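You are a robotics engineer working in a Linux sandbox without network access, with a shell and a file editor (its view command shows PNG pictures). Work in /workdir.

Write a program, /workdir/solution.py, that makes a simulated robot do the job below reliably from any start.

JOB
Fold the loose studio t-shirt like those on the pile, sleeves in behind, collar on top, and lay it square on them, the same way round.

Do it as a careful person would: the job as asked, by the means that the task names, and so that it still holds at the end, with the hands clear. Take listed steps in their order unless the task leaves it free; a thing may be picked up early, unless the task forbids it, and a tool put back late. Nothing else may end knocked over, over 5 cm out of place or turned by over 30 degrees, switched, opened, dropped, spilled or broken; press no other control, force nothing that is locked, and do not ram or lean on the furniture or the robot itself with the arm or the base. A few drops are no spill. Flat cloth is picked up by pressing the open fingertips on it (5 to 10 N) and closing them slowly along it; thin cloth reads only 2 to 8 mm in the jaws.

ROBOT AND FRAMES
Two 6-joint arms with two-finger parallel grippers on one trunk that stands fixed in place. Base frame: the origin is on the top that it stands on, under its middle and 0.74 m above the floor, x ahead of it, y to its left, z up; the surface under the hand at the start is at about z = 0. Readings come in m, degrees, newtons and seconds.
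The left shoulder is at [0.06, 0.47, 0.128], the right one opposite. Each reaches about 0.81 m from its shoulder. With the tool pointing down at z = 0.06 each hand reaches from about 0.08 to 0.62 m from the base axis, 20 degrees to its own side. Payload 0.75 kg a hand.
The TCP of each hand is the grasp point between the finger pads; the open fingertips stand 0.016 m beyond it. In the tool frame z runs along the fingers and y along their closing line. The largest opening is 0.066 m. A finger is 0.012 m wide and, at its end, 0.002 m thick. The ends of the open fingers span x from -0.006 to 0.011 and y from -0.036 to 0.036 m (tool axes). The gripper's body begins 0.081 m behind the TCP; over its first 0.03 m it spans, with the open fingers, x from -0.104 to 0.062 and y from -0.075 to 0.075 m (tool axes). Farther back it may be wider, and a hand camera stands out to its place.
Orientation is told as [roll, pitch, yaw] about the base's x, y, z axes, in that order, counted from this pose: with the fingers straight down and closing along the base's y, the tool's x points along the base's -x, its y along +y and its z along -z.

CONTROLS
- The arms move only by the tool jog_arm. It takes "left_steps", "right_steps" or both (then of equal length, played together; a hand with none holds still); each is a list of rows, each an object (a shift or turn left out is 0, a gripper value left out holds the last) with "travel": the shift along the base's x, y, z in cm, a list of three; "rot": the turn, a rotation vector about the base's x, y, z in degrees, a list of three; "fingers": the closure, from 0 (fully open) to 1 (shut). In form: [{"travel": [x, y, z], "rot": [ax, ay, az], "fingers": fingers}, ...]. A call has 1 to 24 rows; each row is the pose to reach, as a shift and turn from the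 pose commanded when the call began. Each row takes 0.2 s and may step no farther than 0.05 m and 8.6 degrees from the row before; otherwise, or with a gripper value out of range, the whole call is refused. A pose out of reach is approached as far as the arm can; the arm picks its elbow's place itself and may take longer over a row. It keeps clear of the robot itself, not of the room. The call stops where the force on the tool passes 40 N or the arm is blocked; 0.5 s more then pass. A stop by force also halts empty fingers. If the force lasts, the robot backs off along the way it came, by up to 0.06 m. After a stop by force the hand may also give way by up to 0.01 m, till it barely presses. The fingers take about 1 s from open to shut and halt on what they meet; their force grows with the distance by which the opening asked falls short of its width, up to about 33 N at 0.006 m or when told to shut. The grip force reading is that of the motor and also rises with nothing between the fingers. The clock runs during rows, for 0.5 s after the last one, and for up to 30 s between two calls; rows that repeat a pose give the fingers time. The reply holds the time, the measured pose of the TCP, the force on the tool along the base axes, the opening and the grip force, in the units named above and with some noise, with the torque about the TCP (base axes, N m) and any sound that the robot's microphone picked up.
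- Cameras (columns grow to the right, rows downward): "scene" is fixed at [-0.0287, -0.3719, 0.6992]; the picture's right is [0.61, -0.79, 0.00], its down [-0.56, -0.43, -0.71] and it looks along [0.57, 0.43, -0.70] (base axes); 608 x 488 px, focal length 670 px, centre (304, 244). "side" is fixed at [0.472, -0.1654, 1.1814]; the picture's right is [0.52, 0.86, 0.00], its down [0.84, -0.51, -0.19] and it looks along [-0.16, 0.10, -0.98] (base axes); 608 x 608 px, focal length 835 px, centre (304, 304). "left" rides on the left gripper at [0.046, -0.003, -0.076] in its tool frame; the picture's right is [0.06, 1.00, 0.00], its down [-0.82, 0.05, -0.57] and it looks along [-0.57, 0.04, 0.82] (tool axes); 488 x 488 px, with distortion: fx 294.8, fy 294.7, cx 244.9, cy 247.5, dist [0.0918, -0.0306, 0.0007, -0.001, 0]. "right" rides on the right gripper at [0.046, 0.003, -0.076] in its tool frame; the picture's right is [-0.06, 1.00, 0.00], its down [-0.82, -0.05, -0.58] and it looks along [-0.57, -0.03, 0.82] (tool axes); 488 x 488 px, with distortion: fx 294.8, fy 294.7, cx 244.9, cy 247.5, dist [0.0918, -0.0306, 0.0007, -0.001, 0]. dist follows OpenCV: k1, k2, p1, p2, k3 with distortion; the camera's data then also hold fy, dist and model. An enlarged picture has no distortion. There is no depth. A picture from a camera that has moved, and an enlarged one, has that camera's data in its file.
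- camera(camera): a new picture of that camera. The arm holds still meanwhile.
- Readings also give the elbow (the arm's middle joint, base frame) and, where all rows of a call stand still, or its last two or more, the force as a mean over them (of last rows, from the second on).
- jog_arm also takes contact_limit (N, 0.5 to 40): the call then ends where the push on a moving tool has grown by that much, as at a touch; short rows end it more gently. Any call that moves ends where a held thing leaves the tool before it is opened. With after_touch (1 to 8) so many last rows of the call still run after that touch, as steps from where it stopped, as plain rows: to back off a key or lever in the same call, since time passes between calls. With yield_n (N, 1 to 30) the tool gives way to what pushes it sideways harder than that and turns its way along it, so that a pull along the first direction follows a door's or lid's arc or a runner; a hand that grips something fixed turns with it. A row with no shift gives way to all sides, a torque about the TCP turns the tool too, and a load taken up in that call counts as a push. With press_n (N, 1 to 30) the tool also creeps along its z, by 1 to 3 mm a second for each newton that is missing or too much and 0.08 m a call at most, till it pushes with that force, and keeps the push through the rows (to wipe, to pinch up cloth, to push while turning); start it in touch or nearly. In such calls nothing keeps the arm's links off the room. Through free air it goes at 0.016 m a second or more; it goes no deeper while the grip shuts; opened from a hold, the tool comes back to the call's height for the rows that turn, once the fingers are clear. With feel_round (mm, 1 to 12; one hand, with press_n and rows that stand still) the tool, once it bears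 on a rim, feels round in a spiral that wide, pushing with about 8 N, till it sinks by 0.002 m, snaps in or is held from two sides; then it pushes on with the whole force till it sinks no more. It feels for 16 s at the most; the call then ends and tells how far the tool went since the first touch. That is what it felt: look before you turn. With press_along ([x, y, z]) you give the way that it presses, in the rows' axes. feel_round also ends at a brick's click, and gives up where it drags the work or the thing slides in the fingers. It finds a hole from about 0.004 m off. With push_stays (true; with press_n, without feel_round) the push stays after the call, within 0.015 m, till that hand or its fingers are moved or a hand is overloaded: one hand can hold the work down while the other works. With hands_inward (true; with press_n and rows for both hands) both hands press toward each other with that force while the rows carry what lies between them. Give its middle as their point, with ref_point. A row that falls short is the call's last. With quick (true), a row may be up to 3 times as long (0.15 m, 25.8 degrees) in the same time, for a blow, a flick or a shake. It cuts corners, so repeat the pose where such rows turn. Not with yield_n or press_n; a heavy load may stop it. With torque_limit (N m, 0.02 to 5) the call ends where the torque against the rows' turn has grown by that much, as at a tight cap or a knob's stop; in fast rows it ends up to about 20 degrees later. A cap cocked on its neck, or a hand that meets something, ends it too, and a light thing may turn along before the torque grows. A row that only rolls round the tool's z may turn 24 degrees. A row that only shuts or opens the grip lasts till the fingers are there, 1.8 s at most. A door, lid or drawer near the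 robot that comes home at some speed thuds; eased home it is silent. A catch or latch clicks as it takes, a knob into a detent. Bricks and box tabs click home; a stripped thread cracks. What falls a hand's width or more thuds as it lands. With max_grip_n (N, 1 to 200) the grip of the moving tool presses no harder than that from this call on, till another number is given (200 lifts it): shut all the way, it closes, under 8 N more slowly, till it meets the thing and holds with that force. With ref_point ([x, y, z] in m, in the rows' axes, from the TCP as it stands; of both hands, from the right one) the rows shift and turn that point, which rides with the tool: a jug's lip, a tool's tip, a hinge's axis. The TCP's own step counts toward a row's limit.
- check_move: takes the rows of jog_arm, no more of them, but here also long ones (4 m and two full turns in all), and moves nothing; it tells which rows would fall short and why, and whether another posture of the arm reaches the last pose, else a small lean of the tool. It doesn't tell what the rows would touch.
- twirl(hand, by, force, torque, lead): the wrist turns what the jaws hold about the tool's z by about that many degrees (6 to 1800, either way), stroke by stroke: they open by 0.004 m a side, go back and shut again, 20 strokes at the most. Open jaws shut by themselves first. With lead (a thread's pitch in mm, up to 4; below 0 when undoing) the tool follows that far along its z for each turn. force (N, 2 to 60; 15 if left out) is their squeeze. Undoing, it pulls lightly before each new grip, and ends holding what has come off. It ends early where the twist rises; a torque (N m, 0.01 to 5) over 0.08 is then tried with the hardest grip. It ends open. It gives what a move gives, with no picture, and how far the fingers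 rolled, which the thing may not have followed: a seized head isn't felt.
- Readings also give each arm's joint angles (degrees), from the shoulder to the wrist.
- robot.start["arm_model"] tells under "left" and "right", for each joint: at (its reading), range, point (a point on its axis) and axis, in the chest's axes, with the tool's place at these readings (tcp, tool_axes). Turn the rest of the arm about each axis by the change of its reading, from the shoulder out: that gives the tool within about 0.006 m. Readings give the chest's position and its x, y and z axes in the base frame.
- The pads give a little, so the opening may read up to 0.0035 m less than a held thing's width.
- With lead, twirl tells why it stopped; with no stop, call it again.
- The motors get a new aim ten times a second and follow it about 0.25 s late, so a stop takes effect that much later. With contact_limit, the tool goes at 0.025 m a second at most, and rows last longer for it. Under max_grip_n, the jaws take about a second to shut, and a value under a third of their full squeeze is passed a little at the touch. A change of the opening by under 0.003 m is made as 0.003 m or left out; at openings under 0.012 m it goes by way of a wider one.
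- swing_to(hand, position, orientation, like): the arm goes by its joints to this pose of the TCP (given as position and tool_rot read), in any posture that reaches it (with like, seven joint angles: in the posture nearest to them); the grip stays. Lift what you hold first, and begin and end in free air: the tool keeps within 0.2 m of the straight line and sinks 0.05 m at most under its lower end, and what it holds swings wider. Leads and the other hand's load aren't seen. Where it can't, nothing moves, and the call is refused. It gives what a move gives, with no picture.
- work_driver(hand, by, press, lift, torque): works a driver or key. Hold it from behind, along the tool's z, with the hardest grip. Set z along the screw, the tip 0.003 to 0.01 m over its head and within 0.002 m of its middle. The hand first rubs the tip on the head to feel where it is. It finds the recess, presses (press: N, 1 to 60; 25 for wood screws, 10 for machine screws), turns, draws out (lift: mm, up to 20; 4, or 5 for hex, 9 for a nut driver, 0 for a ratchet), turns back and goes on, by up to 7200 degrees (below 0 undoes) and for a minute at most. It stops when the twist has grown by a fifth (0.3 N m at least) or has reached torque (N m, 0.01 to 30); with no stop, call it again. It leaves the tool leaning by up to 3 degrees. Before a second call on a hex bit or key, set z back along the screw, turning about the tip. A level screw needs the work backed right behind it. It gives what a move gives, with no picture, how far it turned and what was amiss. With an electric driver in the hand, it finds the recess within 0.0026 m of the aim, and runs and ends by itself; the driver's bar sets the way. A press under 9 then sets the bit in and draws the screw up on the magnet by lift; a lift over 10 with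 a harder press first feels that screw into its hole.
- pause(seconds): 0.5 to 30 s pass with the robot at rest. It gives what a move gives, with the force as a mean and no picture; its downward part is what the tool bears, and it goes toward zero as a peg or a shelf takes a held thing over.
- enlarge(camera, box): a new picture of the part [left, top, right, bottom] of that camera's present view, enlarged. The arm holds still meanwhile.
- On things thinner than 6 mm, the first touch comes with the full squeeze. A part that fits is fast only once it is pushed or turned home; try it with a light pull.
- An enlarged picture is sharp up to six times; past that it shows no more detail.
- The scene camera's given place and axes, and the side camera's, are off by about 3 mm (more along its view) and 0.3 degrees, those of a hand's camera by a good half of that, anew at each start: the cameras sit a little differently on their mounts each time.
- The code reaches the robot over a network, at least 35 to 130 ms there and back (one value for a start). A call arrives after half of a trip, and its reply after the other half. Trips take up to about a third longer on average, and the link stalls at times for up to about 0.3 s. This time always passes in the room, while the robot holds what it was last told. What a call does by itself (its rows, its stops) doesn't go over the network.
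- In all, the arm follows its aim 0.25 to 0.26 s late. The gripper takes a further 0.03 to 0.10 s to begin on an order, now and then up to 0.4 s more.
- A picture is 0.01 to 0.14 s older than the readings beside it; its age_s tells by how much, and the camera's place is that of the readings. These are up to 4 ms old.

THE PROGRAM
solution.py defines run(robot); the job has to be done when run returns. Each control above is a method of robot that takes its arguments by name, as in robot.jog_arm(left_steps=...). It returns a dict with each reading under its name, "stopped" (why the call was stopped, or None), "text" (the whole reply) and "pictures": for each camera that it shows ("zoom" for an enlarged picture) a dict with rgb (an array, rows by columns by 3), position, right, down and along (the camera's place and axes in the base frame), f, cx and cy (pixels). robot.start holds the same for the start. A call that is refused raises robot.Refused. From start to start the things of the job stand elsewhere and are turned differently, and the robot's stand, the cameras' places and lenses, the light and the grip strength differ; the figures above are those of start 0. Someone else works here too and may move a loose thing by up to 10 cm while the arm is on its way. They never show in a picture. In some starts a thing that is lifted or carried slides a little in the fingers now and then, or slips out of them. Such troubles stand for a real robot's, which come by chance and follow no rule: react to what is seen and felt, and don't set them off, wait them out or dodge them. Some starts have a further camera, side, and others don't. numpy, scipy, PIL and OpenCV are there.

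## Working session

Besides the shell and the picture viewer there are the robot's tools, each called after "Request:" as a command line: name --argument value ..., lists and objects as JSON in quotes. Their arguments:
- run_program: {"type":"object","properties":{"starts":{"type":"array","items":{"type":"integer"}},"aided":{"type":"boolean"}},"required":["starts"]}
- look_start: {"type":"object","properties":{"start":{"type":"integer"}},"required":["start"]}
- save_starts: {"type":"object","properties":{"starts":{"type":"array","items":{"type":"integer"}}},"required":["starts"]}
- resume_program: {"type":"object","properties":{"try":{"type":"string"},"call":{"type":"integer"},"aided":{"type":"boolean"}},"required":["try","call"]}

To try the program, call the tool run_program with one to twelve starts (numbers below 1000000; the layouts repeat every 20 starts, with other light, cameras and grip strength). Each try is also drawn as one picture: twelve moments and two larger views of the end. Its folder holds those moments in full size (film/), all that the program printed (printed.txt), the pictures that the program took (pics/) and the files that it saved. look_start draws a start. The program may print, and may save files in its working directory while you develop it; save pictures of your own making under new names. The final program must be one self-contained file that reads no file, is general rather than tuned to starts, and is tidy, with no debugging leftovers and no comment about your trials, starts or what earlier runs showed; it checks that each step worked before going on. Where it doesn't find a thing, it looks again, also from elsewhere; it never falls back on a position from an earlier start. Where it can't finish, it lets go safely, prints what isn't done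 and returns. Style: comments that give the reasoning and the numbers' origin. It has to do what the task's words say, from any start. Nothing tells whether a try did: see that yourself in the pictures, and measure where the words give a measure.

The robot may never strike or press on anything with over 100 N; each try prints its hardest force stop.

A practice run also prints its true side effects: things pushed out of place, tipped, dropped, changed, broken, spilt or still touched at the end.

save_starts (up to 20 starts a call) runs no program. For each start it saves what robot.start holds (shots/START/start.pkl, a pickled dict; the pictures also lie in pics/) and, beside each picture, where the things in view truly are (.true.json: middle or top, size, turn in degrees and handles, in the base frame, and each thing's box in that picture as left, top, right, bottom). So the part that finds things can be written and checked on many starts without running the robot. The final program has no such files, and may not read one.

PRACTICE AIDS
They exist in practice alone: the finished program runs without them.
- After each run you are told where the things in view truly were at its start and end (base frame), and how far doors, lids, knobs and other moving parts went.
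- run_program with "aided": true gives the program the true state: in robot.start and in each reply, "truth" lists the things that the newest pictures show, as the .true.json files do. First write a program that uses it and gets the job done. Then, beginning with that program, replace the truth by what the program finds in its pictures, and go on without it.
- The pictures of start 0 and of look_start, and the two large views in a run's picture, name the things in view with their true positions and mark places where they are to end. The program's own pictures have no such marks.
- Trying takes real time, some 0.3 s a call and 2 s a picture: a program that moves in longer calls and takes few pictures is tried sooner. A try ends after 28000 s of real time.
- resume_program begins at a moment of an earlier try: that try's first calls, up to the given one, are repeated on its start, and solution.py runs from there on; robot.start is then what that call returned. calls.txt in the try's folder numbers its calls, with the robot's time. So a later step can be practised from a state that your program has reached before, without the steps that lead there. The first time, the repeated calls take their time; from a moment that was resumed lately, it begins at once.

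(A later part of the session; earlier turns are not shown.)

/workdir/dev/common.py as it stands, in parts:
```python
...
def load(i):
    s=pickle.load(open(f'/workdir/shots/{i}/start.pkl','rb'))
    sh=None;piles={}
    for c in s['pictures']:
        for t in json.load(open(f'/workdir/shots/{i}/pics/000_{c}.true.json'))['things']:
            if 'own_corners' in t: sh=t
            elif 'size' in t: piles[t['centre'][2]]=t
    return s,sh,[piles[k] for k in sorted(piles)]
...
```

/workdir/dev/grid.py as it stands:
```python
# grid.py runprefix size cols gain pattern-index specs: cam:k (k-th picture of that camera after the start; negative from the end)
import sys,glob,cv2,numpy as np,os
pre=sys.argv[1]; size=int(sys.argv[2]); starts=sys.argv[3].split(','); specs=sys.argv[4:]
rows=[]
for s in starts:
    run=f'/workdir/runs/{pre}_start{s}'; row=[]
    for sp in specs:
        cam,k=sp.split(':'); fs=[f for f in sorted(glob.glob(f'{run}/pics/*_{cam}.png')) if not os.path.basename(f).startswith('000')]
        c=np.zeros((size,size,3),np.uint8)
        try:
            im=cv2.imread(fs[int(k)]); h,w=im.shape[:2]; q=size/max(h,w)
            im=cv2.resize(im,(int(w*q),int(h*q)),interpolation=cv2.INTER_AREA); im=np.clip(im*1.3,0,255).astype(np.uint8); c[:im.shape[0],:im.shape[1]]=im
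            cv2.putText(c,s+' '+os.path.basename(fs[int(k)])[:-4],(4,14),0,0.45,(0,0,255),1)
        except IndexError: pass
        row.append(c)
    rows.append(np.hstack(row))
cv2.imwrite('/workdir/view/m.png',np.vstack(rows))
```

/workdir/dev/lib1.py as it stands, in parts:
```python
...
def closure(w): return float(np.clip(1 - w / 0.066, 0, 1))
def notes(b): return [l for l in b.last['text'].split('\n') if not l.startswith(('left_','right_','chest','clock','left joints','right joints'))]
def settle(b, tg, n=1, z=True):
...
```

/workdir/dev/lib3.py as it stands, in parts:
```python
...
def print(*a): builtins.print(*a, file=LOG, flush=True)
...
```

View /workdir/view/a.png

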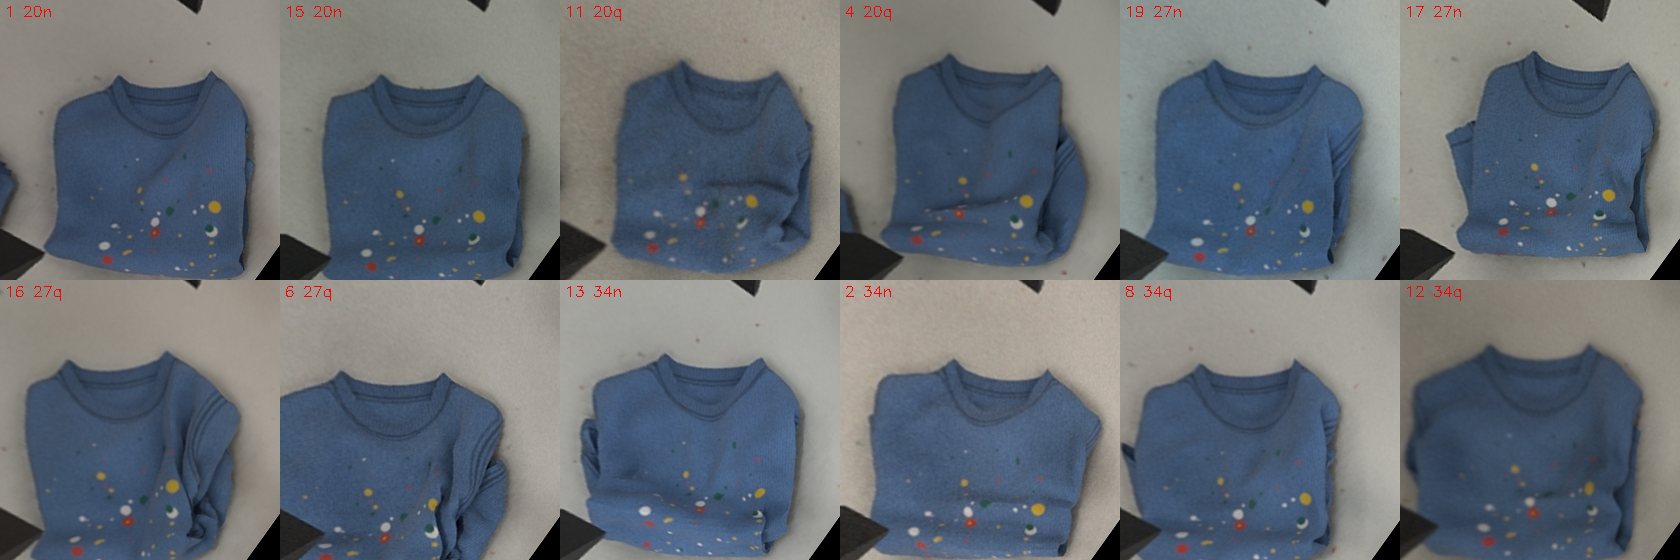

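View /workdir/view/m.png

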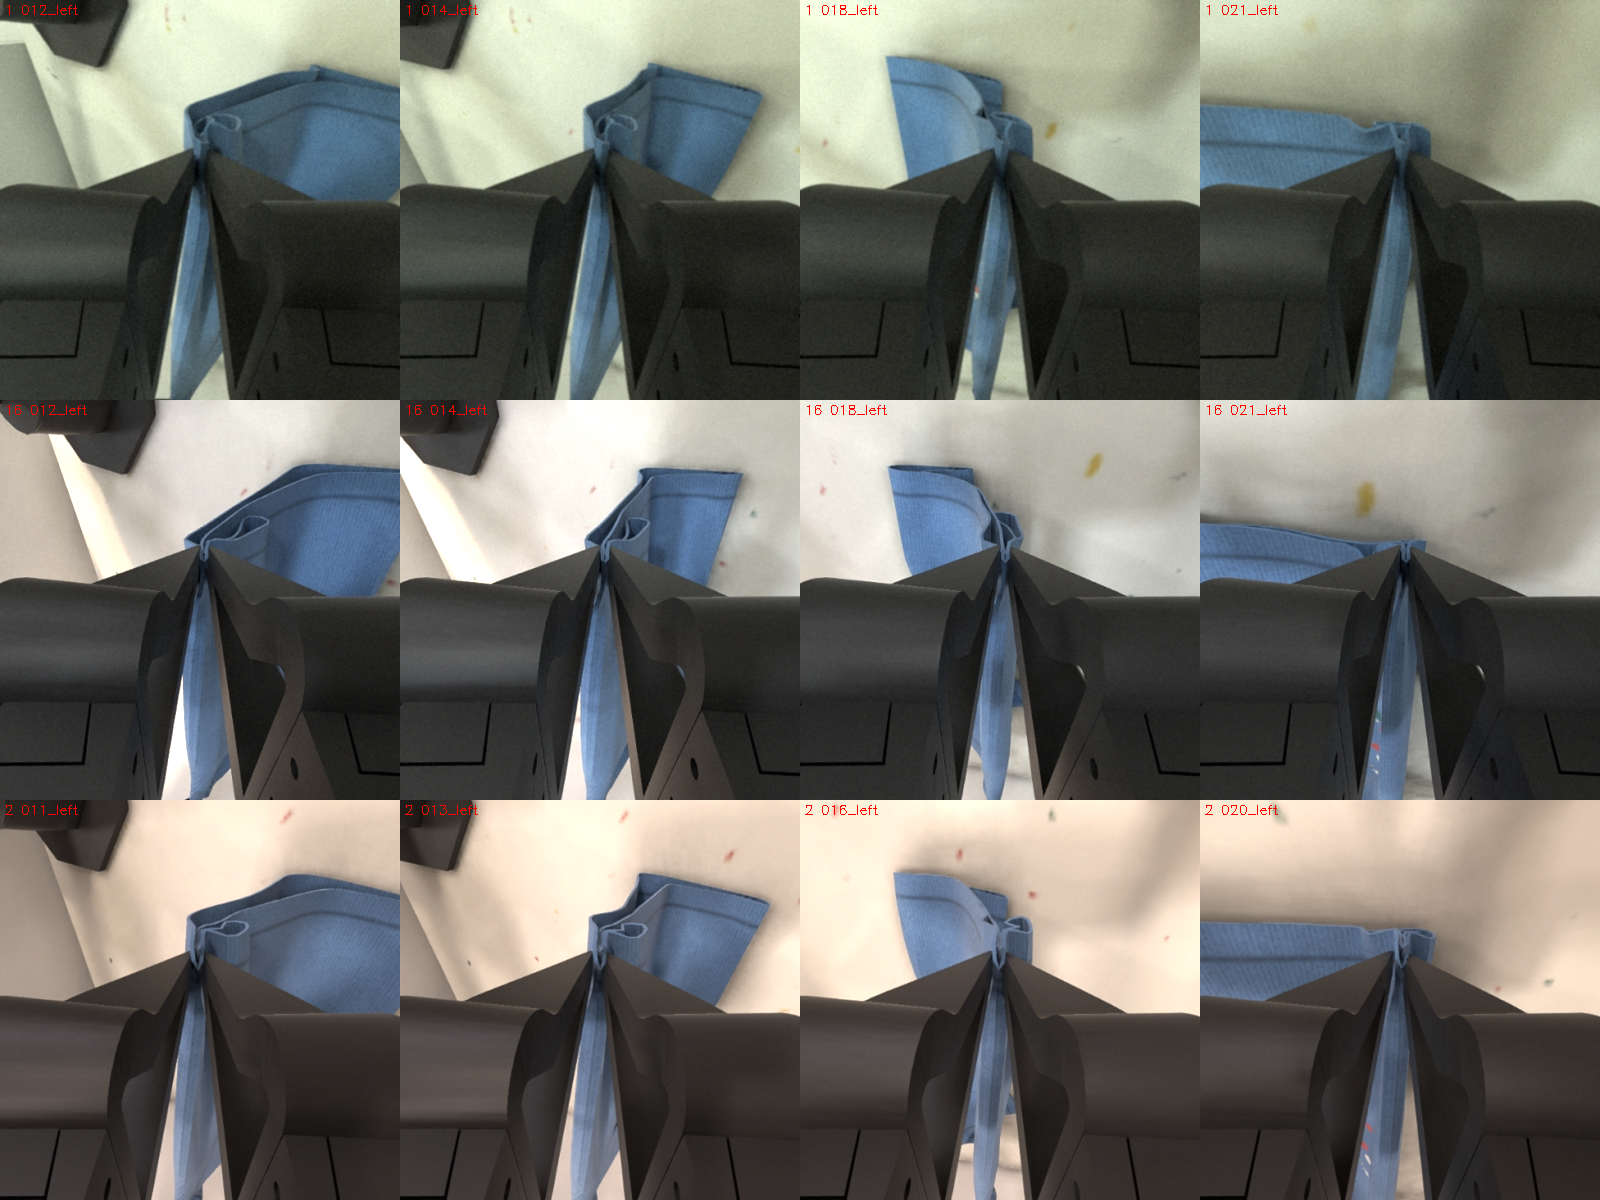

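```bash
cd /workdir; python3 dev/grid.py 011 480 1,15,19 scene:0 right:-1 > /dev/null; cp view/m.png view/a.png; cat > dev/fit.py <<'EOF'
from common import *
from scipy.spatial.transform import Rotation as Rot
J6=[0,1,3,4,5,6]
def fk(m,q):
    R=np.eye(3); t=np.zeros(3); ax=[];pt=[]
    for k,j in enumerate(J6):
        a=np.array(m['axis'][j]); a=a/np.linalg.norm(a); p=np.array(m['point'][j])
        ax.append(R@a); pt.append(R@p+t)
        Q=Rot.from_rotvec(a*np.radians(q[k]-m['at'][j])).as_matrix()
        t=R@(p-Q@p)+t; R=R@Q
    P=R@np.array(m['tcp'])+t; T=R@np.array(m['tool_axes']).T
    J=np.array([np.r_[np.cross(a,P-p),a] for a,p in zip(ax,pt)]).T
    return P+[0,0,0.128],T,J
def ik(m,q,p,R):
    q=np.array(q,float)
    for _ in range(6):
        P,T,J=fk(m,q); e=np.r_[p-P,Rot.from_matrix(R@T.T).as_rotvec()]
        q=q+np.degrees(np.linalg.solve(J.T@J+1e-6*np.eye(6),J.T@e))
    return q
if __name__=='__main__':
    import sys
    m,D=pickle.load(open(f'/workdir/runs/{sys.argv[1]}/data.pkl','rb'))
    np.set_printoptions(precision=1,linewidth=200)
    for h in sys.argv[2:]:
      for d in D:
        if d['h']!=h or not d['ok'] or d['kw']: continue
        q=np.array(d['q'])[J6]; q0=np.array(d['before'][2])[J6]
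        P,T,J=fk(m[h],q); qc=ik(m[h],q,d['path'][-1][0]+P-d['p'],d['path'][-1][1])
        prev=d['path'][-2] if len(d['path'])>1 else d['before']
        qp=ik(m[h],qc,prev[0]+P-d['p'],prev[1])
        f=lambda a:' '.join('%5.1f'%x for x in a)
        print(h[0],'fk %.1f'%(np.linalg.norm(P-d['p'])*1000),'| last',f(qc-qp),'| off',f(qc-q),'| q',f(q[1:3]))
EOF
cd dev; python3 fit.py 011_start1 left right
```

```text
l fk 0.5 | last  -0.0   1.6   4.0   0.0  -5.6  -0.0 | off  -0.2   1.7  -1.5   0.5   0.7  -0.4 | q  37.6  65.6
l fk 0.7 | last  -0.0   1.3   0.7   0.0  -2.0  -0.0 | off  -0.3   1.7  -1.7   0.5   1.0  -0.4 | q  40.2  67.2
l fk 0.1 | last   0.8  -2.5  -0.1  -0.0  -1.5   0.5 | off  -0.2  -0.5  -4.5   1.1   2.7  -0.3 | q  16.5  48.3
l fk 0.7 | last   0.3   2.6   0.1  -0.0  -4.2   0.3 | off   0.0   1.4  -4.1   0.8   3.0  -0.3 | q  27.1  51.7
l fk 0.2 | last   0.2   2.7   0.2  -0.0  -4.9   0.2 | off   0.0   1.2  -3.7   0.8   2.8  -0.8 | q  34.1  54.5
l fk 0.4 | last   0.1   1.9  -0.1  -0.0  -3.8   0.1 | off  -0.1   0.5  -3.2   1.3   2.0  -1.2 | q  38.4  54.1
l fk 1.1 | last  -0.2   0.8  -3.5   0.0   7.6  -0.2 | off  -0.4   1.3  -4.9   1.1   4.1  -0.9 | q  38.9  49.1
l fk 0.3 | last  -0.4  -0.4   1.7   0.0   3.7  -0.4 | off  -0.4  -0.0  -3.3   1.1   3.2  -0.7 | q  39.0  51.6
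l fk 0.7 | last  -0.2   0.9  -0.9  -0.0   5.1  -0.2 | off  -0.4   1.3  -4.2   1.0   3.8  -0.7 | q  39.4  50.4
l fk 0.4 | last  -0.2   0.4   2.9  -0.0   0.7  -0.2 | off  -0.4   1.0  -2.6   0.8   3.1  -0.4 | q  40.2  54.9
l fk 0.7 | last  -0.2  -2.2   7.4   0.0  -5.1  -0.2 | off  -0.4  -1.8  -1.8   0.7   1.8  -0.6 | q  37.6  70.5
l fk 0.7 | last  -0.2  -1.5   3.6   0.0  -2.1  -0.2 | off  -0.4  -1.7  -1.9   0.7   2.0  -0.7 | q  36.2  73.9
l fk 0.4 | last   0.0  -0.0   0.0  -0.0   0.0   0.0 | off  -0.3  -1.6  -2.2   0.7   2.4  -0.6 | q  36.0  74.4
l fk 0.7 | last  -0.0  -0.7  -2.9   0.0   3.7  -0.0 | off  -0.5  -1.1  -3.7   0.7   3.2  -0.7 | q  28.7  68.5
l fk 0.3 | last  -5.9  -2.9  -0.1  -0.0   3.0 -13.4 | off   0.1  -0.8  -1.4  -1.2   1.3  -0.4 | q -10.9  94.7
l fk 0.4 | last  -0.0   3.3   2.2   6.3  -3.8  -7.5 | off   0.8  -0.1  -0.5  -2.1  -1.4   2.8 | q  24.2  99.7
l fk 0.6 | last   0.3   2.3  -0.2   2.9  -1.4  -3.1 | off   0.7  -0.1  -0.9  -2.0  -1.6   2.7 | q  28.7  99.8
l fk 0.3 | last  -0.2  -2.8  -0.5  -4.1   2.3   4.7 | off   0.3  -3.8  -1.6  -6.3   0.8   7.0 | q  26.4  99.9
l fk 0.8 | last  -1.0   5.3 -13.2  -0.7   7.2   3.6 | off   0.4   1.9  -8.4  -2.1   3.8   3.8 | q  33.3  47.5
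l fk 0.5 | last   2.0   3.2   4.6  11.4  -6.2 -11.4 | off   0.7  -1.7  -1.2  -8.0  -0.3   9.0 | q  14.4 117.4
l fk 0.7 | last  -0.0   0.0  -0.0  -0.0   0.0   0.0 | off   0.6  -2.0  -1.4  -7.9  -0.2   8.9 | q  14.6 117.7
l fk 0.7 | last  -1.1  -3.3  -1.5  -2.7   4.5   3.0 | off   0.7  -2.6  -3.2  -4.3   1.6   5.3 | q  -3.9 116.4
l fk 0.1 | last  -1.4   0.7  -3.2  -2.7   8.0   2.5 | off   0.3   0.7  -5.4  -1.5   4.0   0.6 | q -12.1  97.4
r fk 0.5 | last  -0.1   3.3  -0.3  -0.2  -0.8   0.6 | off  -0.1   1.6  -3.9   0.5   1.7  -1.0 | q  53.2  50.6
r fk 0.5 | last  -0.1   1.7  -1.7   0.0  -0.1  -0.1 | off  -0.1   1.7  -4.2   0.7   1.8  -1.2 | q  56.4  48.0
r fk 0.9 | last   0.9  -0.9  -1.3  -1.2   0.1   1.3 | off   0.1   1.3 -12.3   2.8   6.3  -5.9 | q  29.5  51.2
r fk 0.5 | last  -1.7  -3.1   7.8   0.2  -3.6   0.4 | off  -0.1  -1.4  -5.6   1.1   4.9  -2.8 | q  15.6  76.6
r fk 0.2 | last  -1.5  -1.6   5.9  -1.1  -4.4   1.6 | off  -0.1  -2.1  -4.3   1.8   3.9  -3.0 | q  10.2  95.0
r fk 0.4 | last  -1.3  -0.6   3.5  -1.0  -3.1   1.0 | off  -0.1  -2.4  -3.9   2.4   3.6  -3.3 | q   9.2 101.7
r fk 0.4 | last   1.5   2.3  -2.6  -0.5   1.2   1.3 | off   0.0  -0.1  -5.3   2.6   4.3  -3.8 | q  11.3  98.1
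r fk 0.6 | last   1.5   3.8  -2.4  -1.5  -0.1   2.8 | off   0.2  -0.4  -4.8   2.8   4.0  -4.0 | q  19.2  93.2
r fk 0.4 | last   1.3   2.8  -2.6  -0.5   0.7   1.4 | off   0.1  -0.5  -4.5   2.6   4.0  -3.7 | q  24.8  88.1
r fk 0.5 | last   1.0   3.2  -2.3  -0.8   0.1   1.7 | off   0.2  -0.5  -4.5   2.7   3.8  -3.7 | q  31.0  83.8
r fk 0.5 | last   0.9   3.3  -2.8  -0.5   0.2   1.2 | off   0.1  -0.5  -4.6   2.8   3.8  -4.0 | q  37.6  78.5
r fk 0.3 | last   0.8   4.6  -3.3  -1.0  -0.3   1.9 | off   0.1  -0.8  -4.1   2.7   3.3  -3.8 | q  42.4  74.7
r fk 0.4 | last  -0.0  -0.0   0.0   0.0   0.0   0.0 | off   0.0  -0.8  -4.0   2.9   3.4  -3.9 | q  42.5  74.5
r fk 0.6 | last   0.1  -0.3  -3.6   1.4   3.1  -2.8 | off   0.3  -2.2  -6.5   2.1   5.2  -3.9 | q  41.3  62.6
r fk 0.3 | last  -0.0  -2.3  -2.8   2.8   8.3  -4.8 | off   0.2   0.8  -7.7  -0.5   5.2  -0.2 | q  -9.3  82.8
r fk 0.5 | last  -5.1   0.5   5.4  -0.9  -3.0  -6.3 | off   0.1  -0.4  -3.9  -0.9   3.8   0.3 | q -12.4 106.6
r fk 0.3 | last  -0.0   4.4   2.7   6.8  -3.9  -9.1 | off   0.5  -2.6  -1.2  -3.9   0.4   5.6 | q   7.1 128.1
r fk 0.6 | last   0.3   2.2   0.5   3.3  -1.3  -4.0 | off   0.6  -2.9  -1.0  -4.3  -0.1   6.1 | q  11.8 129.1
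r fk 0.6 | last  -0.5  -3.2  -1.6  -5.0   2.8   6.1 | off   0.3  -5.2  -2.8  -6.0   1.6   7.8 | q   7.3 128.0
r fk 0.7 | last  -0.9   3.4  -9.2  -0.7   5.1   3.0 | off  -0.0   0.8  -7.8  -1.6   4.5   4.0 | q  19.9  69.9
r fk 0.3 | last   2.3   3.6   5.5  12.1  -6.3 -12.6 | off   0.5  -3.7  -1.9 -10.2   0.6  12.3 | q   2.4 135.5
r fk 0.3 | last   0.0   0.0   0.0   0.0  -0.0  -0.0 | off   0.5  -4.0  -2.2 -11.0   0.8  12.9 | q   2.7 135.8
r fk 0.2 | last  -2.0  -3.0  -2.6  -2.5   5.5   2.9 | off   0.9  -2.6  -5.3  -4.4   3.4   6.6 | q -18.7 131.0
r fk 0.2 | last   1.9   4.6 -10.0  -3.2  10.0   6.7 | off   0.4   3.0  -9.0  -1.1   6.2   0.5 | q -10.8  87.2
r fk 0.5 | last  -0.9   0.8   6.9   0.0  -7.7  -0.0 | off   0.4   0.0  -4.5  -0.9   4.7   0.9 | q -11.0 116.8
```

View /workdir/view/a.png

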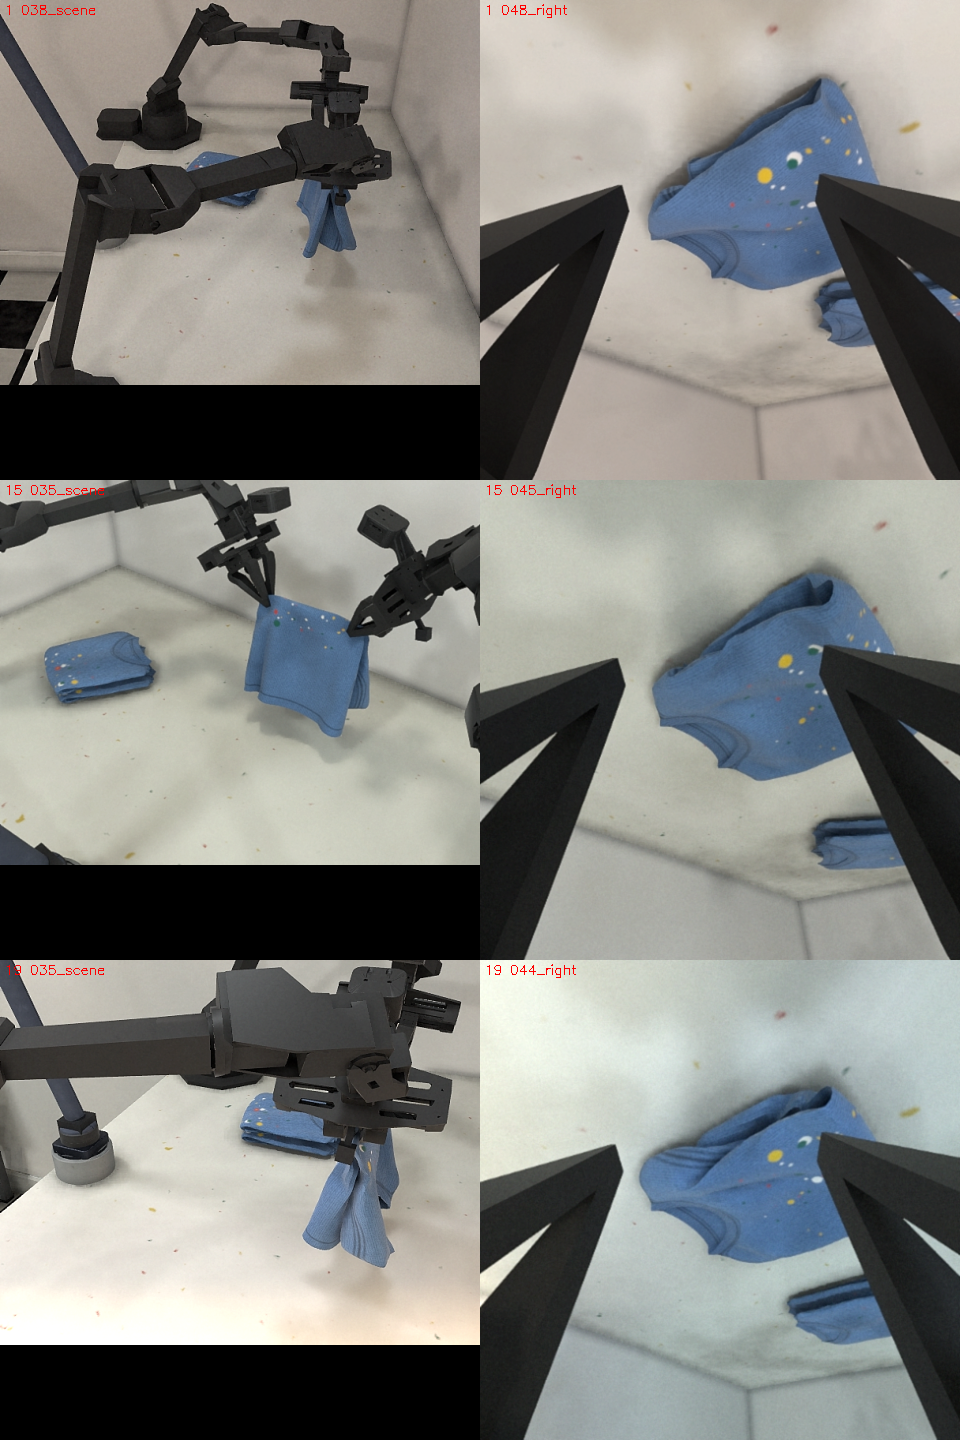

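```bash
cd /workdir/dev; cat > fit2.py <<'EOF'
from fit import *
np.set_printoptions(precision=2,linewidth=200,suppress=True)
def feats(m,q,s):
    P,T,J=fk(m,q)
    # gravity lever arms: point masses at elbow, wrist, tcp  -> torque about each joint
    R=np.eye(3); t=np.zeros(3); pts=[];ax=[]
    for k,j in enumerate(J6):
        a=np.array(m['axis'][j]); a=a/np.linalg.norm(a); p=np.array(m['point'][j]); pts.append(R@p+t); ax.append(R@a)
        Q=Rot.from_rotvec(a*np.radians(q[k]-m['at'][j])).as_matrix(); t=R@(p-Q@p)+t; R=R@Q
    tq=lambda j,x: np.cross(x-pts[j],[0,0,1.])@ax[j]
    tcp=P-[0,0,0.128]
    cols=[J[:3,j]*s[j] for j in (0,1,2,3,4)]
    cols+=[J[:3,1]*tq(1,pts[2]),J[:3,1]*tq(1,pts[4]),J[:3,2]*tq(2,pts[4]),J[:3,4]*tq(4,tcp),J[:3,3]*tq(3,tcp)]
    cols+=[J[:3,1]*s[1]*abs(tq(1,pts[4])),J[:3,2]*s[2]*abs(tq(2,pts[4]))]
    return np.array(cols).T*np.pi/180
A=[];B=[];tag=[]
for f in sorted(glob.glob('/workdir/runs/011_*/data.pkl')):
    m,D=pickle.load(open(f,'rb'))
    for h in ('left','right'):
        prev=None; s=np.zeros(6)
        for d in D:
            if d['h']!=h: continue
            if not d['ok'] or 'press_n' in d['kw'] or d['notes']: prev=None; continue
            q=np.array(d['q'])[J6]; q0=np.array(d['before'][2])[J6]
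            P,T,J=fk(m[h],q); e=d['path'][-1][0]-d['p']
            qc=ik(m[h],q,d['path'][-1][0]-e+P-d['p'],d['path'][-1][1])
            pv=d['path'][-2] if len(d['path'])>1 else d['before']
            qp=ik(m[h],qc,pv[0]-e+P-d['p'],pv[1])
            dq=qc-qp; moved=abs(q-q0)>0.3
            clear=(abs(dq[1:3])>0.8).all() and (np.sign(dq[1:3])==np.sign((q-q0)[1:3])).all() and moved[1:3].all()
            s=np.where(abs(dq)>0.1,np.sign(dq),s)
            if not clear: continue
            F=feats(m[h],q,s)
            if prev is not None: A.append(F-prev[0]); B.append(e-prev[1]); tag.append(f.split('/')[-2]+h)
            prev=(F,e)
A=np.array(A);B=np.array(B);tag=np.array(tag)
for n in (5,10,12):
    x=np.linalg.lstsq(A[:,:,:n].reshape(-1,n),B.ravel(),rcond=None)[0]; r=B-A[:,:,:n]@x
    print(n,len(B),x,'rms before',B.std(0)*1000,'after',r.std(0)*1000)
for t in sorted(set(tag)):
    k=tag==t; n=3; y=B[k]-A[k][:,:,3:]@x[3:]; z=np.linalg.lstsq(A[k][:,:,:3].reshape(-1,3),y.ravel(),rcond=None)[0]; print(t[9:],k.sum(),z,(y-A[k][:,:,:3]@z).std(0)*1000)
EOF
python3 fit2.py
```

```text
5 173 [ 0.07  0.89  0.48 -0.22  0.39] rms before [ 1.77  2.3  10.72] after [1.55 2.13 4.33]
10 173 [ 0.14  1.07  0.32  0.21  0.11 -5.22  6.56 -1.18  4.28 -0.71] rms before [ 1.77  2.3  10.72] after [1.17 1.53 1.65]
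12 173 [ 0.13  0.56 -0.47  0.23  0.19 -1.24  4.19  0.06  4.19  2.67  1.26  3.13] rms before [ 1.77  2.3  10.72] after [1.17 1.42 1.27]
11left 4 [ 0.07  0.59 -0.41] [0.86 2.31 0.57]
11right 9 [ 0.15  0.5  -0.54] [0.86 1.46 0.64]
12left 3 [ 0.09  0.59 -0.3 ] [0.57 1.09 0.6 ]
12right 6 [ 0.18  0.64 -0.37] [1.08 1.35 0.45]
13left 4 [ 0.03  0.63 -0.49] [0.66 0.34 0.73]
13right 11 [ 0.09  0.58 -0.52] [0.96 1.34 1.07]
15left 5 [ 0.14  0.63 -0.47] [1.36 1.57 0.42]
15right 11 [ 0.19  0.56 -0.48] [1.55 0.87 0.64]
16left 6 [ 0.16  0.63 -0.42] [1.54 1.12 1.22]
16right 12 [ 0.15  0.64 -0.39] [1.11 1.3  0.6 ]
17left 4 [ 0.    0.49 -0.68] [0.97 0.51 0.86]
17right 11 [ 0.15  0.58 -0.37] [0.79 1.28 1.38]
19left 6 [ 0.2   0.52 -0.51] [1.09 0.85 0.51]
19right 10 [ 0.15  0.49 -0.36] [0.69 0.82 0.56]
1left 5 [-0.27  0.57 -0.51] [0.89 0.69 0.88]
1right 12 [ 0.13  0.65 -0.34] [1.75 1.29 0.76]
2left 3 [ 0.75  0.48 -0.52] [0.94 0.14 0.15]
2right 9 [ 0.12  0.5  -0.6 ] [1.07 1.96 1.4 ]
4left 4 [-0.4   0.5  -0.59] [1.81 0.52 0.74]
4right 11 [ 0.12  0.66 -0.27] [0.75 0.84 0.89]
6left 3 [ 0.43  0.45 -0.48] [1.   0.91 0.41]
6right 12 [ 0.14  0.63 -0.42] [0.92 1.12 0.94]
8left 3 [-0.11  0.38 -0.51] [1.05 0.45 0.16]
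8right 9 [ 0.09  0.49 -0.56] [0.72 1.81 0.86]
```

```bash
cd /workdir/dev; cat > m0.py <<'EOF'
import numpy as np
import cv2
from scipy import ndimage, optimize
from scipy.spatial.transform import Rotation

HANDS = ('left', 'right')
SIDE = {'left': 1, 'right': -1}
UP = np.array([0.0, 0.0, 1.0])

# ---------------------------------------------------------------- geometry


def unit(a):
    return a / np.linalg.norm(a)


def axes(heading):
    """Level unit vectors along a heading (degrees from base x) and to its left."""
    c, s = np.cos(np.radians(heading)), np.sin(np.radians(heading))
    return np.array([c, s, 0.0]), np.array([-s, c, 0.0])


def heading_of(a):
    return np.degrees(np.arctan2(a[1], a[0]))


def turn(vector):
    """Rotation matrix of a rotation vector in degrees."""
    return cv2.Rodrigues(np.radians(np.asarray(vector, float)))[0]


def turn_between(a, b):
    """Rotation vector (degrees, base axes) that takes orientation a to b."""
    return Rotation.from_matrix(b @ a.T).as_rotvec(degrees=True)


FINGERS_DOWN = np.diag([-1.0, 1.0, -1.0])


def tool(heading, lean=0.0):
    """Tool that closes across the heading, its fingers leaning along it."""
    return turn(-lean * axes(heading)[1]) @ turn(heading * UP) @ FINGERS_DOWN


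# -------------------------------------------------------------------- arms

TIP = 0.016        # fingertips beyond the TCP
OPEN = 0.066       # widest opening


class Arm:
    """Kinematics of one arm, and where its soft joints come to rest."""

    # Measured on this type of arm: a joint trails its command by so many degrees in the direction of
    # travel (friction), and sags by so many degrees for each metre of the levers named in trail().
    FRICTION = np.array([0.14, 1.07, 0.32, 0.2, 0.1, 0.0])
    SAG = (-5.2, 6.6, -1.2, 4.3)

    def __init__(self, model, chest):
        self.joints = [j for j, a in enumerate(model['axis']) if np.any(a)]
        self.zero = np.array(model['at'])[self.joints]
        self.axis = [unit(np.array(model['axis'][j])) for j in self.joints]
        self.point = np.array(model['point'])[self.joints] + chest
        self.tcp = np.array(model['tcp']) + chest
        self.axes = np.array(model['tool_axes']).T
        self.shoulder, elbow, wrist = self.point[[1, 2, 4]]
        self.upper, self.fore, self.hand = (
            np.linalg.norm(d) for d in (elbow - self.shoulder, wrist - elbow, self.tcp - wrist))

    def chain(self, q):
        """TCP, tool axes and the joints' points and axes at joint angles q."""
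        rot, shift, points, dirs = np.eye(3), np.zeros(3), [], []
        for axis, point, angle in zip(self.axis, self.point, q - self.zero):
            points.append(rot @ point + shift)
            dirs.append(rot @ axis)
            step = turn(axis * angle)
            shift, rot = rot @ (point - step @ point) + shift, rot @ step
        return rot @ self.tcp + shift, rot @ self.axes, np.array(points), np.array(dirs)

    def follow(self, q, tcp, rot):
        """Joint angles for a pose near that of q (damped Newton steps)."""
        for _ in range(3):
            p, r, points, dirs = self.chain(q)
            jac = np.hstack([np.cross(dirs, p - points), dirs]).T
            miss = np.r_[tcp - p, np.radians(turn_between(r, rot))]
            q = q + np.degrees(np.linalg.solve(jac.T @ jac + 1e-4 * np.eye(6), jac.T @ miss))
        return q

    def trail(self, q, drift):
        """Command minus resting place of the TCP; drift is each joint's last direction (-1 to 1)."""
        p, _, points, dirs = self.chain(q)

        def lever(joint, load):
            return np.cross(load - points[joint], UP) @ dirs[joint]
        angles = self.FRICTION * drift
        angles[1] += self.SAG[0] * lever(1, points[2]) + self.SAG[1] * lever(1, points[4])
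        angles[2] += self.SAG[2] * lever(2, points[4])
        angles[4] += self.SAG[3] * lever(4, p)
        return np.radians(angles) @ np.cross(dirs, p - points)

    def slack(self, tip, rot):
        """How far (about m) a fingertip pose lies inside the comfortable reach; below 0 it is outside."""
        wrist = tip - (TIP + self.hand) * rot[:, 2] - self.shoulder
        dist, out = np.linalg.norm(wrist), np.hypot(*wrist[:2])
        spare = self.upper + self.fore - 0.026 - dist      # keep the elbow off its stretched pose
        if spare < -0.02 or dist < 0.1:
            return min(spare, dist - 0.2)
        rise = np.arctan2(wrist[2], out) + np.arccos(
            (self.upper ** 2 + dist ** 2 - self.fore ** 2) / (2 * self.upper * dist))
        elbow = self.upper * np.r_[np.cos(rise) * wrist[:2] / out, np.sin(rise)]
        bend = np.degrees(np.arccos(np.clip(unit(wrist - elbow) @ rot[:, 2], -1, 1)))
        # The wrist bends to 126 degrees and the upper arm sinks to about 10 above level.
        return min(spare, (115 - bend) * 0.003, (np.degrees(rise) - 13) * 0.005, out - 0.12)

    def eased(self, tip, rot):
        """rot, leaned away from the shoulder as little as the reach needs."""
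        across = axes(heading_of(tip - self.shoulder))[1]
        tries = [turn(-lean * across) @ rot for lean in range(0, 71, 2)]
        slacks = [self.slack(tip, r) for r in tries]
        return next((r for r, s in zip(tries, slacks) if s >= 0), tries[int(np.argmax(slacks))])


class Hands:
    """Moves the fingertips through given poses, making up for the joints' softness."""

    def __init__(self, robot):
        self.robot, self.reading = robot, robot.start
        chest = np.array(robot.start['chest position'])
        self.arm = {h: Arm(robot.start['arm_model'][h], chest) for h in HANDS}
        self.sent = {h: (self.tcp(h), self.rot(h)) for h in HANDS}      # the commanded pose
        self.drift = {h: np.zeros(6) for h in HANDS}
        self.offset = {}                                                # what trail() leaves unexplained
        for h in HANDS:
            self.learn(h)

    def tcp(self, hand):
        return np.array(self.reading[hand + '_position'], float)

    def rot(self, hand):
        return Rotation.from_euler('xyz', self.reading[hand + '_tool_rot'], degrees=True).as_matrix() @ FINGERS_DOWN

    def tip(self, hand):
        return self.tcp(hand) + TIP * self.rot(hand)[:, 2]

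    def width(self, hand):
        return self.reading[hand + '_grip_width']

    def angles(self, hand):
        return np.array(self.reading[hand + '_joint angles'], float)[self.arm[hand].joints]

    def learn(self, hand):
        trail = self.arm[hand].trail(self.angles(hand), self.drift[hand])
        self.offset[hand] = self.sent[hand][0] - self.tcp(hand) - trail

    def send(self, rows, **options):
        """rows: {hand: [(tcp, rot, opening or None), ...]}. True if they all ran."""
        for first in range(0, len(next(iter(rows.values()))), 24):
            steps = {}
            for h, path in rows.items():
                p0, r0 = self.sent[h]
                steps[h + '_steps'] = [
                    {'travel': ((p - p0) * 100).tolist(), 'rot': turn_between(r0, r).tolist(),
                     **({} if gap is None else {'fingers': float(np.clip(1 - gap / OPEN, 0, 1))})}
                    for p, r, gap in path[first:first + 24]]
            self.reading = self.robot.jog_arm(**steps, **options)
            log_call(self, rows, options)
            if self.reading['stopped'] or 'out of reach' in self.reading['text']:
                for h in rows:
                    self.sent[h] = (self.tcp(h), self.rot(h))
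                    self.offset[h] = np.zeros(3)
                return False
            for h, path in rows.items():
                self.sent[h] = path[first:first + 24][-1][:2]
        return True

    def move(self, *ways, step=0.03, gap=None, free=True):
        """Go through ways, each {hand: (fingertip, rot)}, in rows of about step (m).

        free says that the hands end in free air, so that their miss can be learned from.
        """
        hands = list(ways[0])
        now = {h: (self.tcp(h), self.sent[h][1]) for h in hands}
        q = {h: self.arm[h].follow(self.angles(h), *now[h]) for h in hands}
        last = {h: self.sent[h] for h in hands}
        rows = {h: [] for h in hands}
        for way in ways:
            goal = {}
            for h, (tip, rot) in way.items():
                rot = self.arm[h].eased(tip, rot)
                goal[h] = (tip - TIP * rot[:, 2], rot)
            for poses in between(now, goal, step):
                aim = {}
                for h, (p, r) in poses.items():
                    before, q[h] = q[h], self.arm[h].follow(q[h], p, r)
                    self.drift[h] = np.clip(self.drift[h] + (q[h] - before) / 0.3, -1, 1)
                    aim[h] = (p + self.arm[h].trail(q[h], self.drift[h]) + self.offset[h], r)
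                for row in between(last, aim, 0.049):
                    for h in hands:
                        rows[h].append((*row[h], gap))
                last = aim
            now = goal
        done = self.send(rows)
        log_move(self, goal)
        if done and free:
            for h in hands:
                self.learn(h)
        return done

    def fingers(self, hands, *gaps, **options):
        return self.send({h: [(*self.sent[h], gap) for gap in gaps] for h in hands}, **options)

    def pinch(self, grips, gap, force=7):
        """Press the open fingertips on the cloth at grips and close them along it. Gives the widths held."""
        self.move(*[{h: (p + z * UP, r) for h, (p, r) in grips.items()} for z in (0.075, 0.04)], step=0.04, gap=gap)
        self.move({h: (p + 0.012 * UP, r) for h, (p, r) in grips.items()}, free=False)
        press = dict(press_n=force, press_along=[0, 0, -1])
        self.fingers(grips, *[gap] * 5, **press)
        self.fingers(grips, *np.arange(gap - 0.012, 0.012, -0.012), 0, **press)
        self.fingers(grips, 0)
        for h in grips:
            self.learn(h)
        return {h: self.width(h) for h in grips}


def between(start, goal, step):
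    """Even steps from start to goal ({hand: (position, rot)}), none over step (m) or 8.3 degrees."""
    spins = {h: turn_between(start[h][1], goal[h][1]) for h in goal}
    count = max(max(np.linalg.norm(goal[h][0] - start[h][0]) / step, np.linalg.norm(spins[h]) / 8.3) for h in goal)
    count = max(1, int(np.ceil(count)))
    for k in np.arange(1, count + 1) / count:
        yield {h: (start[h][0] + k * (goal[h][0] - start[h][0]), turn(k * spins[h]) @ start[h][1]) for h in goal}

EOF
cat > dbg.py <<'EOF'
import pickle
np.set_printoptions(precision=4, suppress=True, linewidth=200)
LOG = open('log.txt', 'w')
def log(*a): print(*a, file=LOG, flush=True)
def say(*a): print(*a); log(*a)
def log_call(b, rows, options):
    n = [l for l in b.reading['text'].split('\n') if not l.startswith(('left_', 'right_', 'chest', 'clock', 'left joints', 'right joints'))]
    if b.reading['stopped'] or (n and not options): log('NOTE', b.reading['stopped'], n)
def log_move(b, goal):
    log('t=%.1f' % b.reading['clock'], *[f"{h} {np.round(b.tip(h) * 1000)} err={np.round((b.tcp(h) - goal[h][0]) * 1000)} w={b.width(h)}" for h in goal])
def shirt_truth(rep): return [t for t in rep['truth'] if 'own_corners' in t][0]
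def pile_truth(rep): return sorted([t for t in rep['truth'] if 'size' in t], key=lambda t: t['centre'][2])
CENTRES = [[0.431, -0.164], [0.427, -0.1], [0.302, -0.11], [0.431, -0.099], [0.379, -0.144], [0.42, -0.084], [0.32, -0.099], [0.412, -0.194], [0.369, -0.095], [0.426, -0.149], [0.42, -0.146], [0.427, -0.15], [0.37, -0.194], [0.398, -0.153], [0.392, -0.082], [0.349, -0.095], [0.35, -0.132], [0.423, -0.089], [0.457, -0.147], [0.433, -0.141]]
def layout(T): return int(np.argmin(np.linalg.norm(np.array(CENTRES) - T['centre'][:2], axis=1)))
def xy(q): return np.array([q[0], q[1], 0.])
def overhead(b, h, c, z=0.29, back=0.135):
    yaw = heading_of(c - b.arm[h].shoulder)
    b.move({h: (xy(c) - back * axes(yaw)[0] + z * UP, tool(yaw, 12))}, step=0.045, gap=OPEN)
    return b.robot.camera(camera=h)
def rep(r, C, th, tag):
    T = shirt_truth(r); u, v = axes(th)
    f = lambda q: '(%d %d)' % tuple(np.round(1000 * np.array([(np.array(q) - C) @ u, (np.array(q) - C) @ v])))
    log(tag, 'top', T['top_z'], 'mid', T['centre'][2], 'box', *map(f, T['corners']), 'own', *map(f, T['own_corners']), 'neck', f(T['neck']))
    return T
EOF
cd /workdir/dev; python3 - <<'EOF'
from common import *
for i in range(20):
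    s,sh,p=load(i)
    print(i,p[-1]['centre'] if p else None, {k:v for k,v in p[-1].items() if k not in('centre','size','name','box')} if p and i<1 else [v+90 for k,v in p[-1].items() if 'deg' in k or 'turn' in k or 'yaw' in k] if p else '', list(s['pictures']))
EOF
```

```text
0 [0.231, 0.238, 0.03] {'yaw': -111.0, 'tilt': 0, 'foot_top_z': [0.02, 0.041]} ['scene', 'right', 'left', 'side']
1 [0.249, 0.219, 0.03] [-17.0] ['scene', 'right', 'left', 'side']
2 [0.308, 0.332, 0.03] [-21.0] ['scene', 'right', 'left', 'side']
3 [0.255, 0.233, 0.03] [-12.0] ['scene', 'right', 'left', 'side']
4 [0.168, 0.162, 0.03] [20.0] ['scene', 'right', 'left', 'side']
5 [0.248, 0.261, 0.03] [4.0] ['scene', 'right', 'left', 'side']
6 [0.148, 0.265, 0.03] [9.0] ['scene', 'right', 'left', 'side']
7 [0.419, 0.239, 0.03] [-2.0] ['scene', 'right', 'left', 'side']
8 [0.274, 0.321, 0.03] [-5.0] ['scene', 'right', 'left', 'side']
9 [0.37, 0.262, 0.03] [5.0] ['scene', 'right', 'left', 'side']
10 [0.24, 0.257, 0.03] [35.0] ['scene', 'right', 'left', 'side']
11 [0.325, 0.23, 0.03] [25.0] ['scene', 'right', 'left', 'side']
12 [0.264, 0.213, 0.03] [31.0] ['scene', 'right', 'left', 'side']
13 [0.223, 0.242, 0.03] [-23.0] ['scene', 'right', 'left', 'side']
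14 [0.196, 0.229, 0.03] [4.0] ['scene', 'right', 'left', 'side']
15 [0.355, 0.353, 0.03] [-27.0] ['scene', 'right', 'left', 'side']
16 [0.325, 0.286, 0.03] [22.0] ['scene', 'right', 'left', 'side']
17 [0.307, 0.305, 0.03] [-4.0] ['scene', 'right', 'left', 'side']
18 [0.277, 0.237, 0.03] [-5.0] ['scene', 'right', 'left', 'side']
19 [0.299, 0.262, 0.03] [6.0] ['scene', 'right', 'left', 'side']
```

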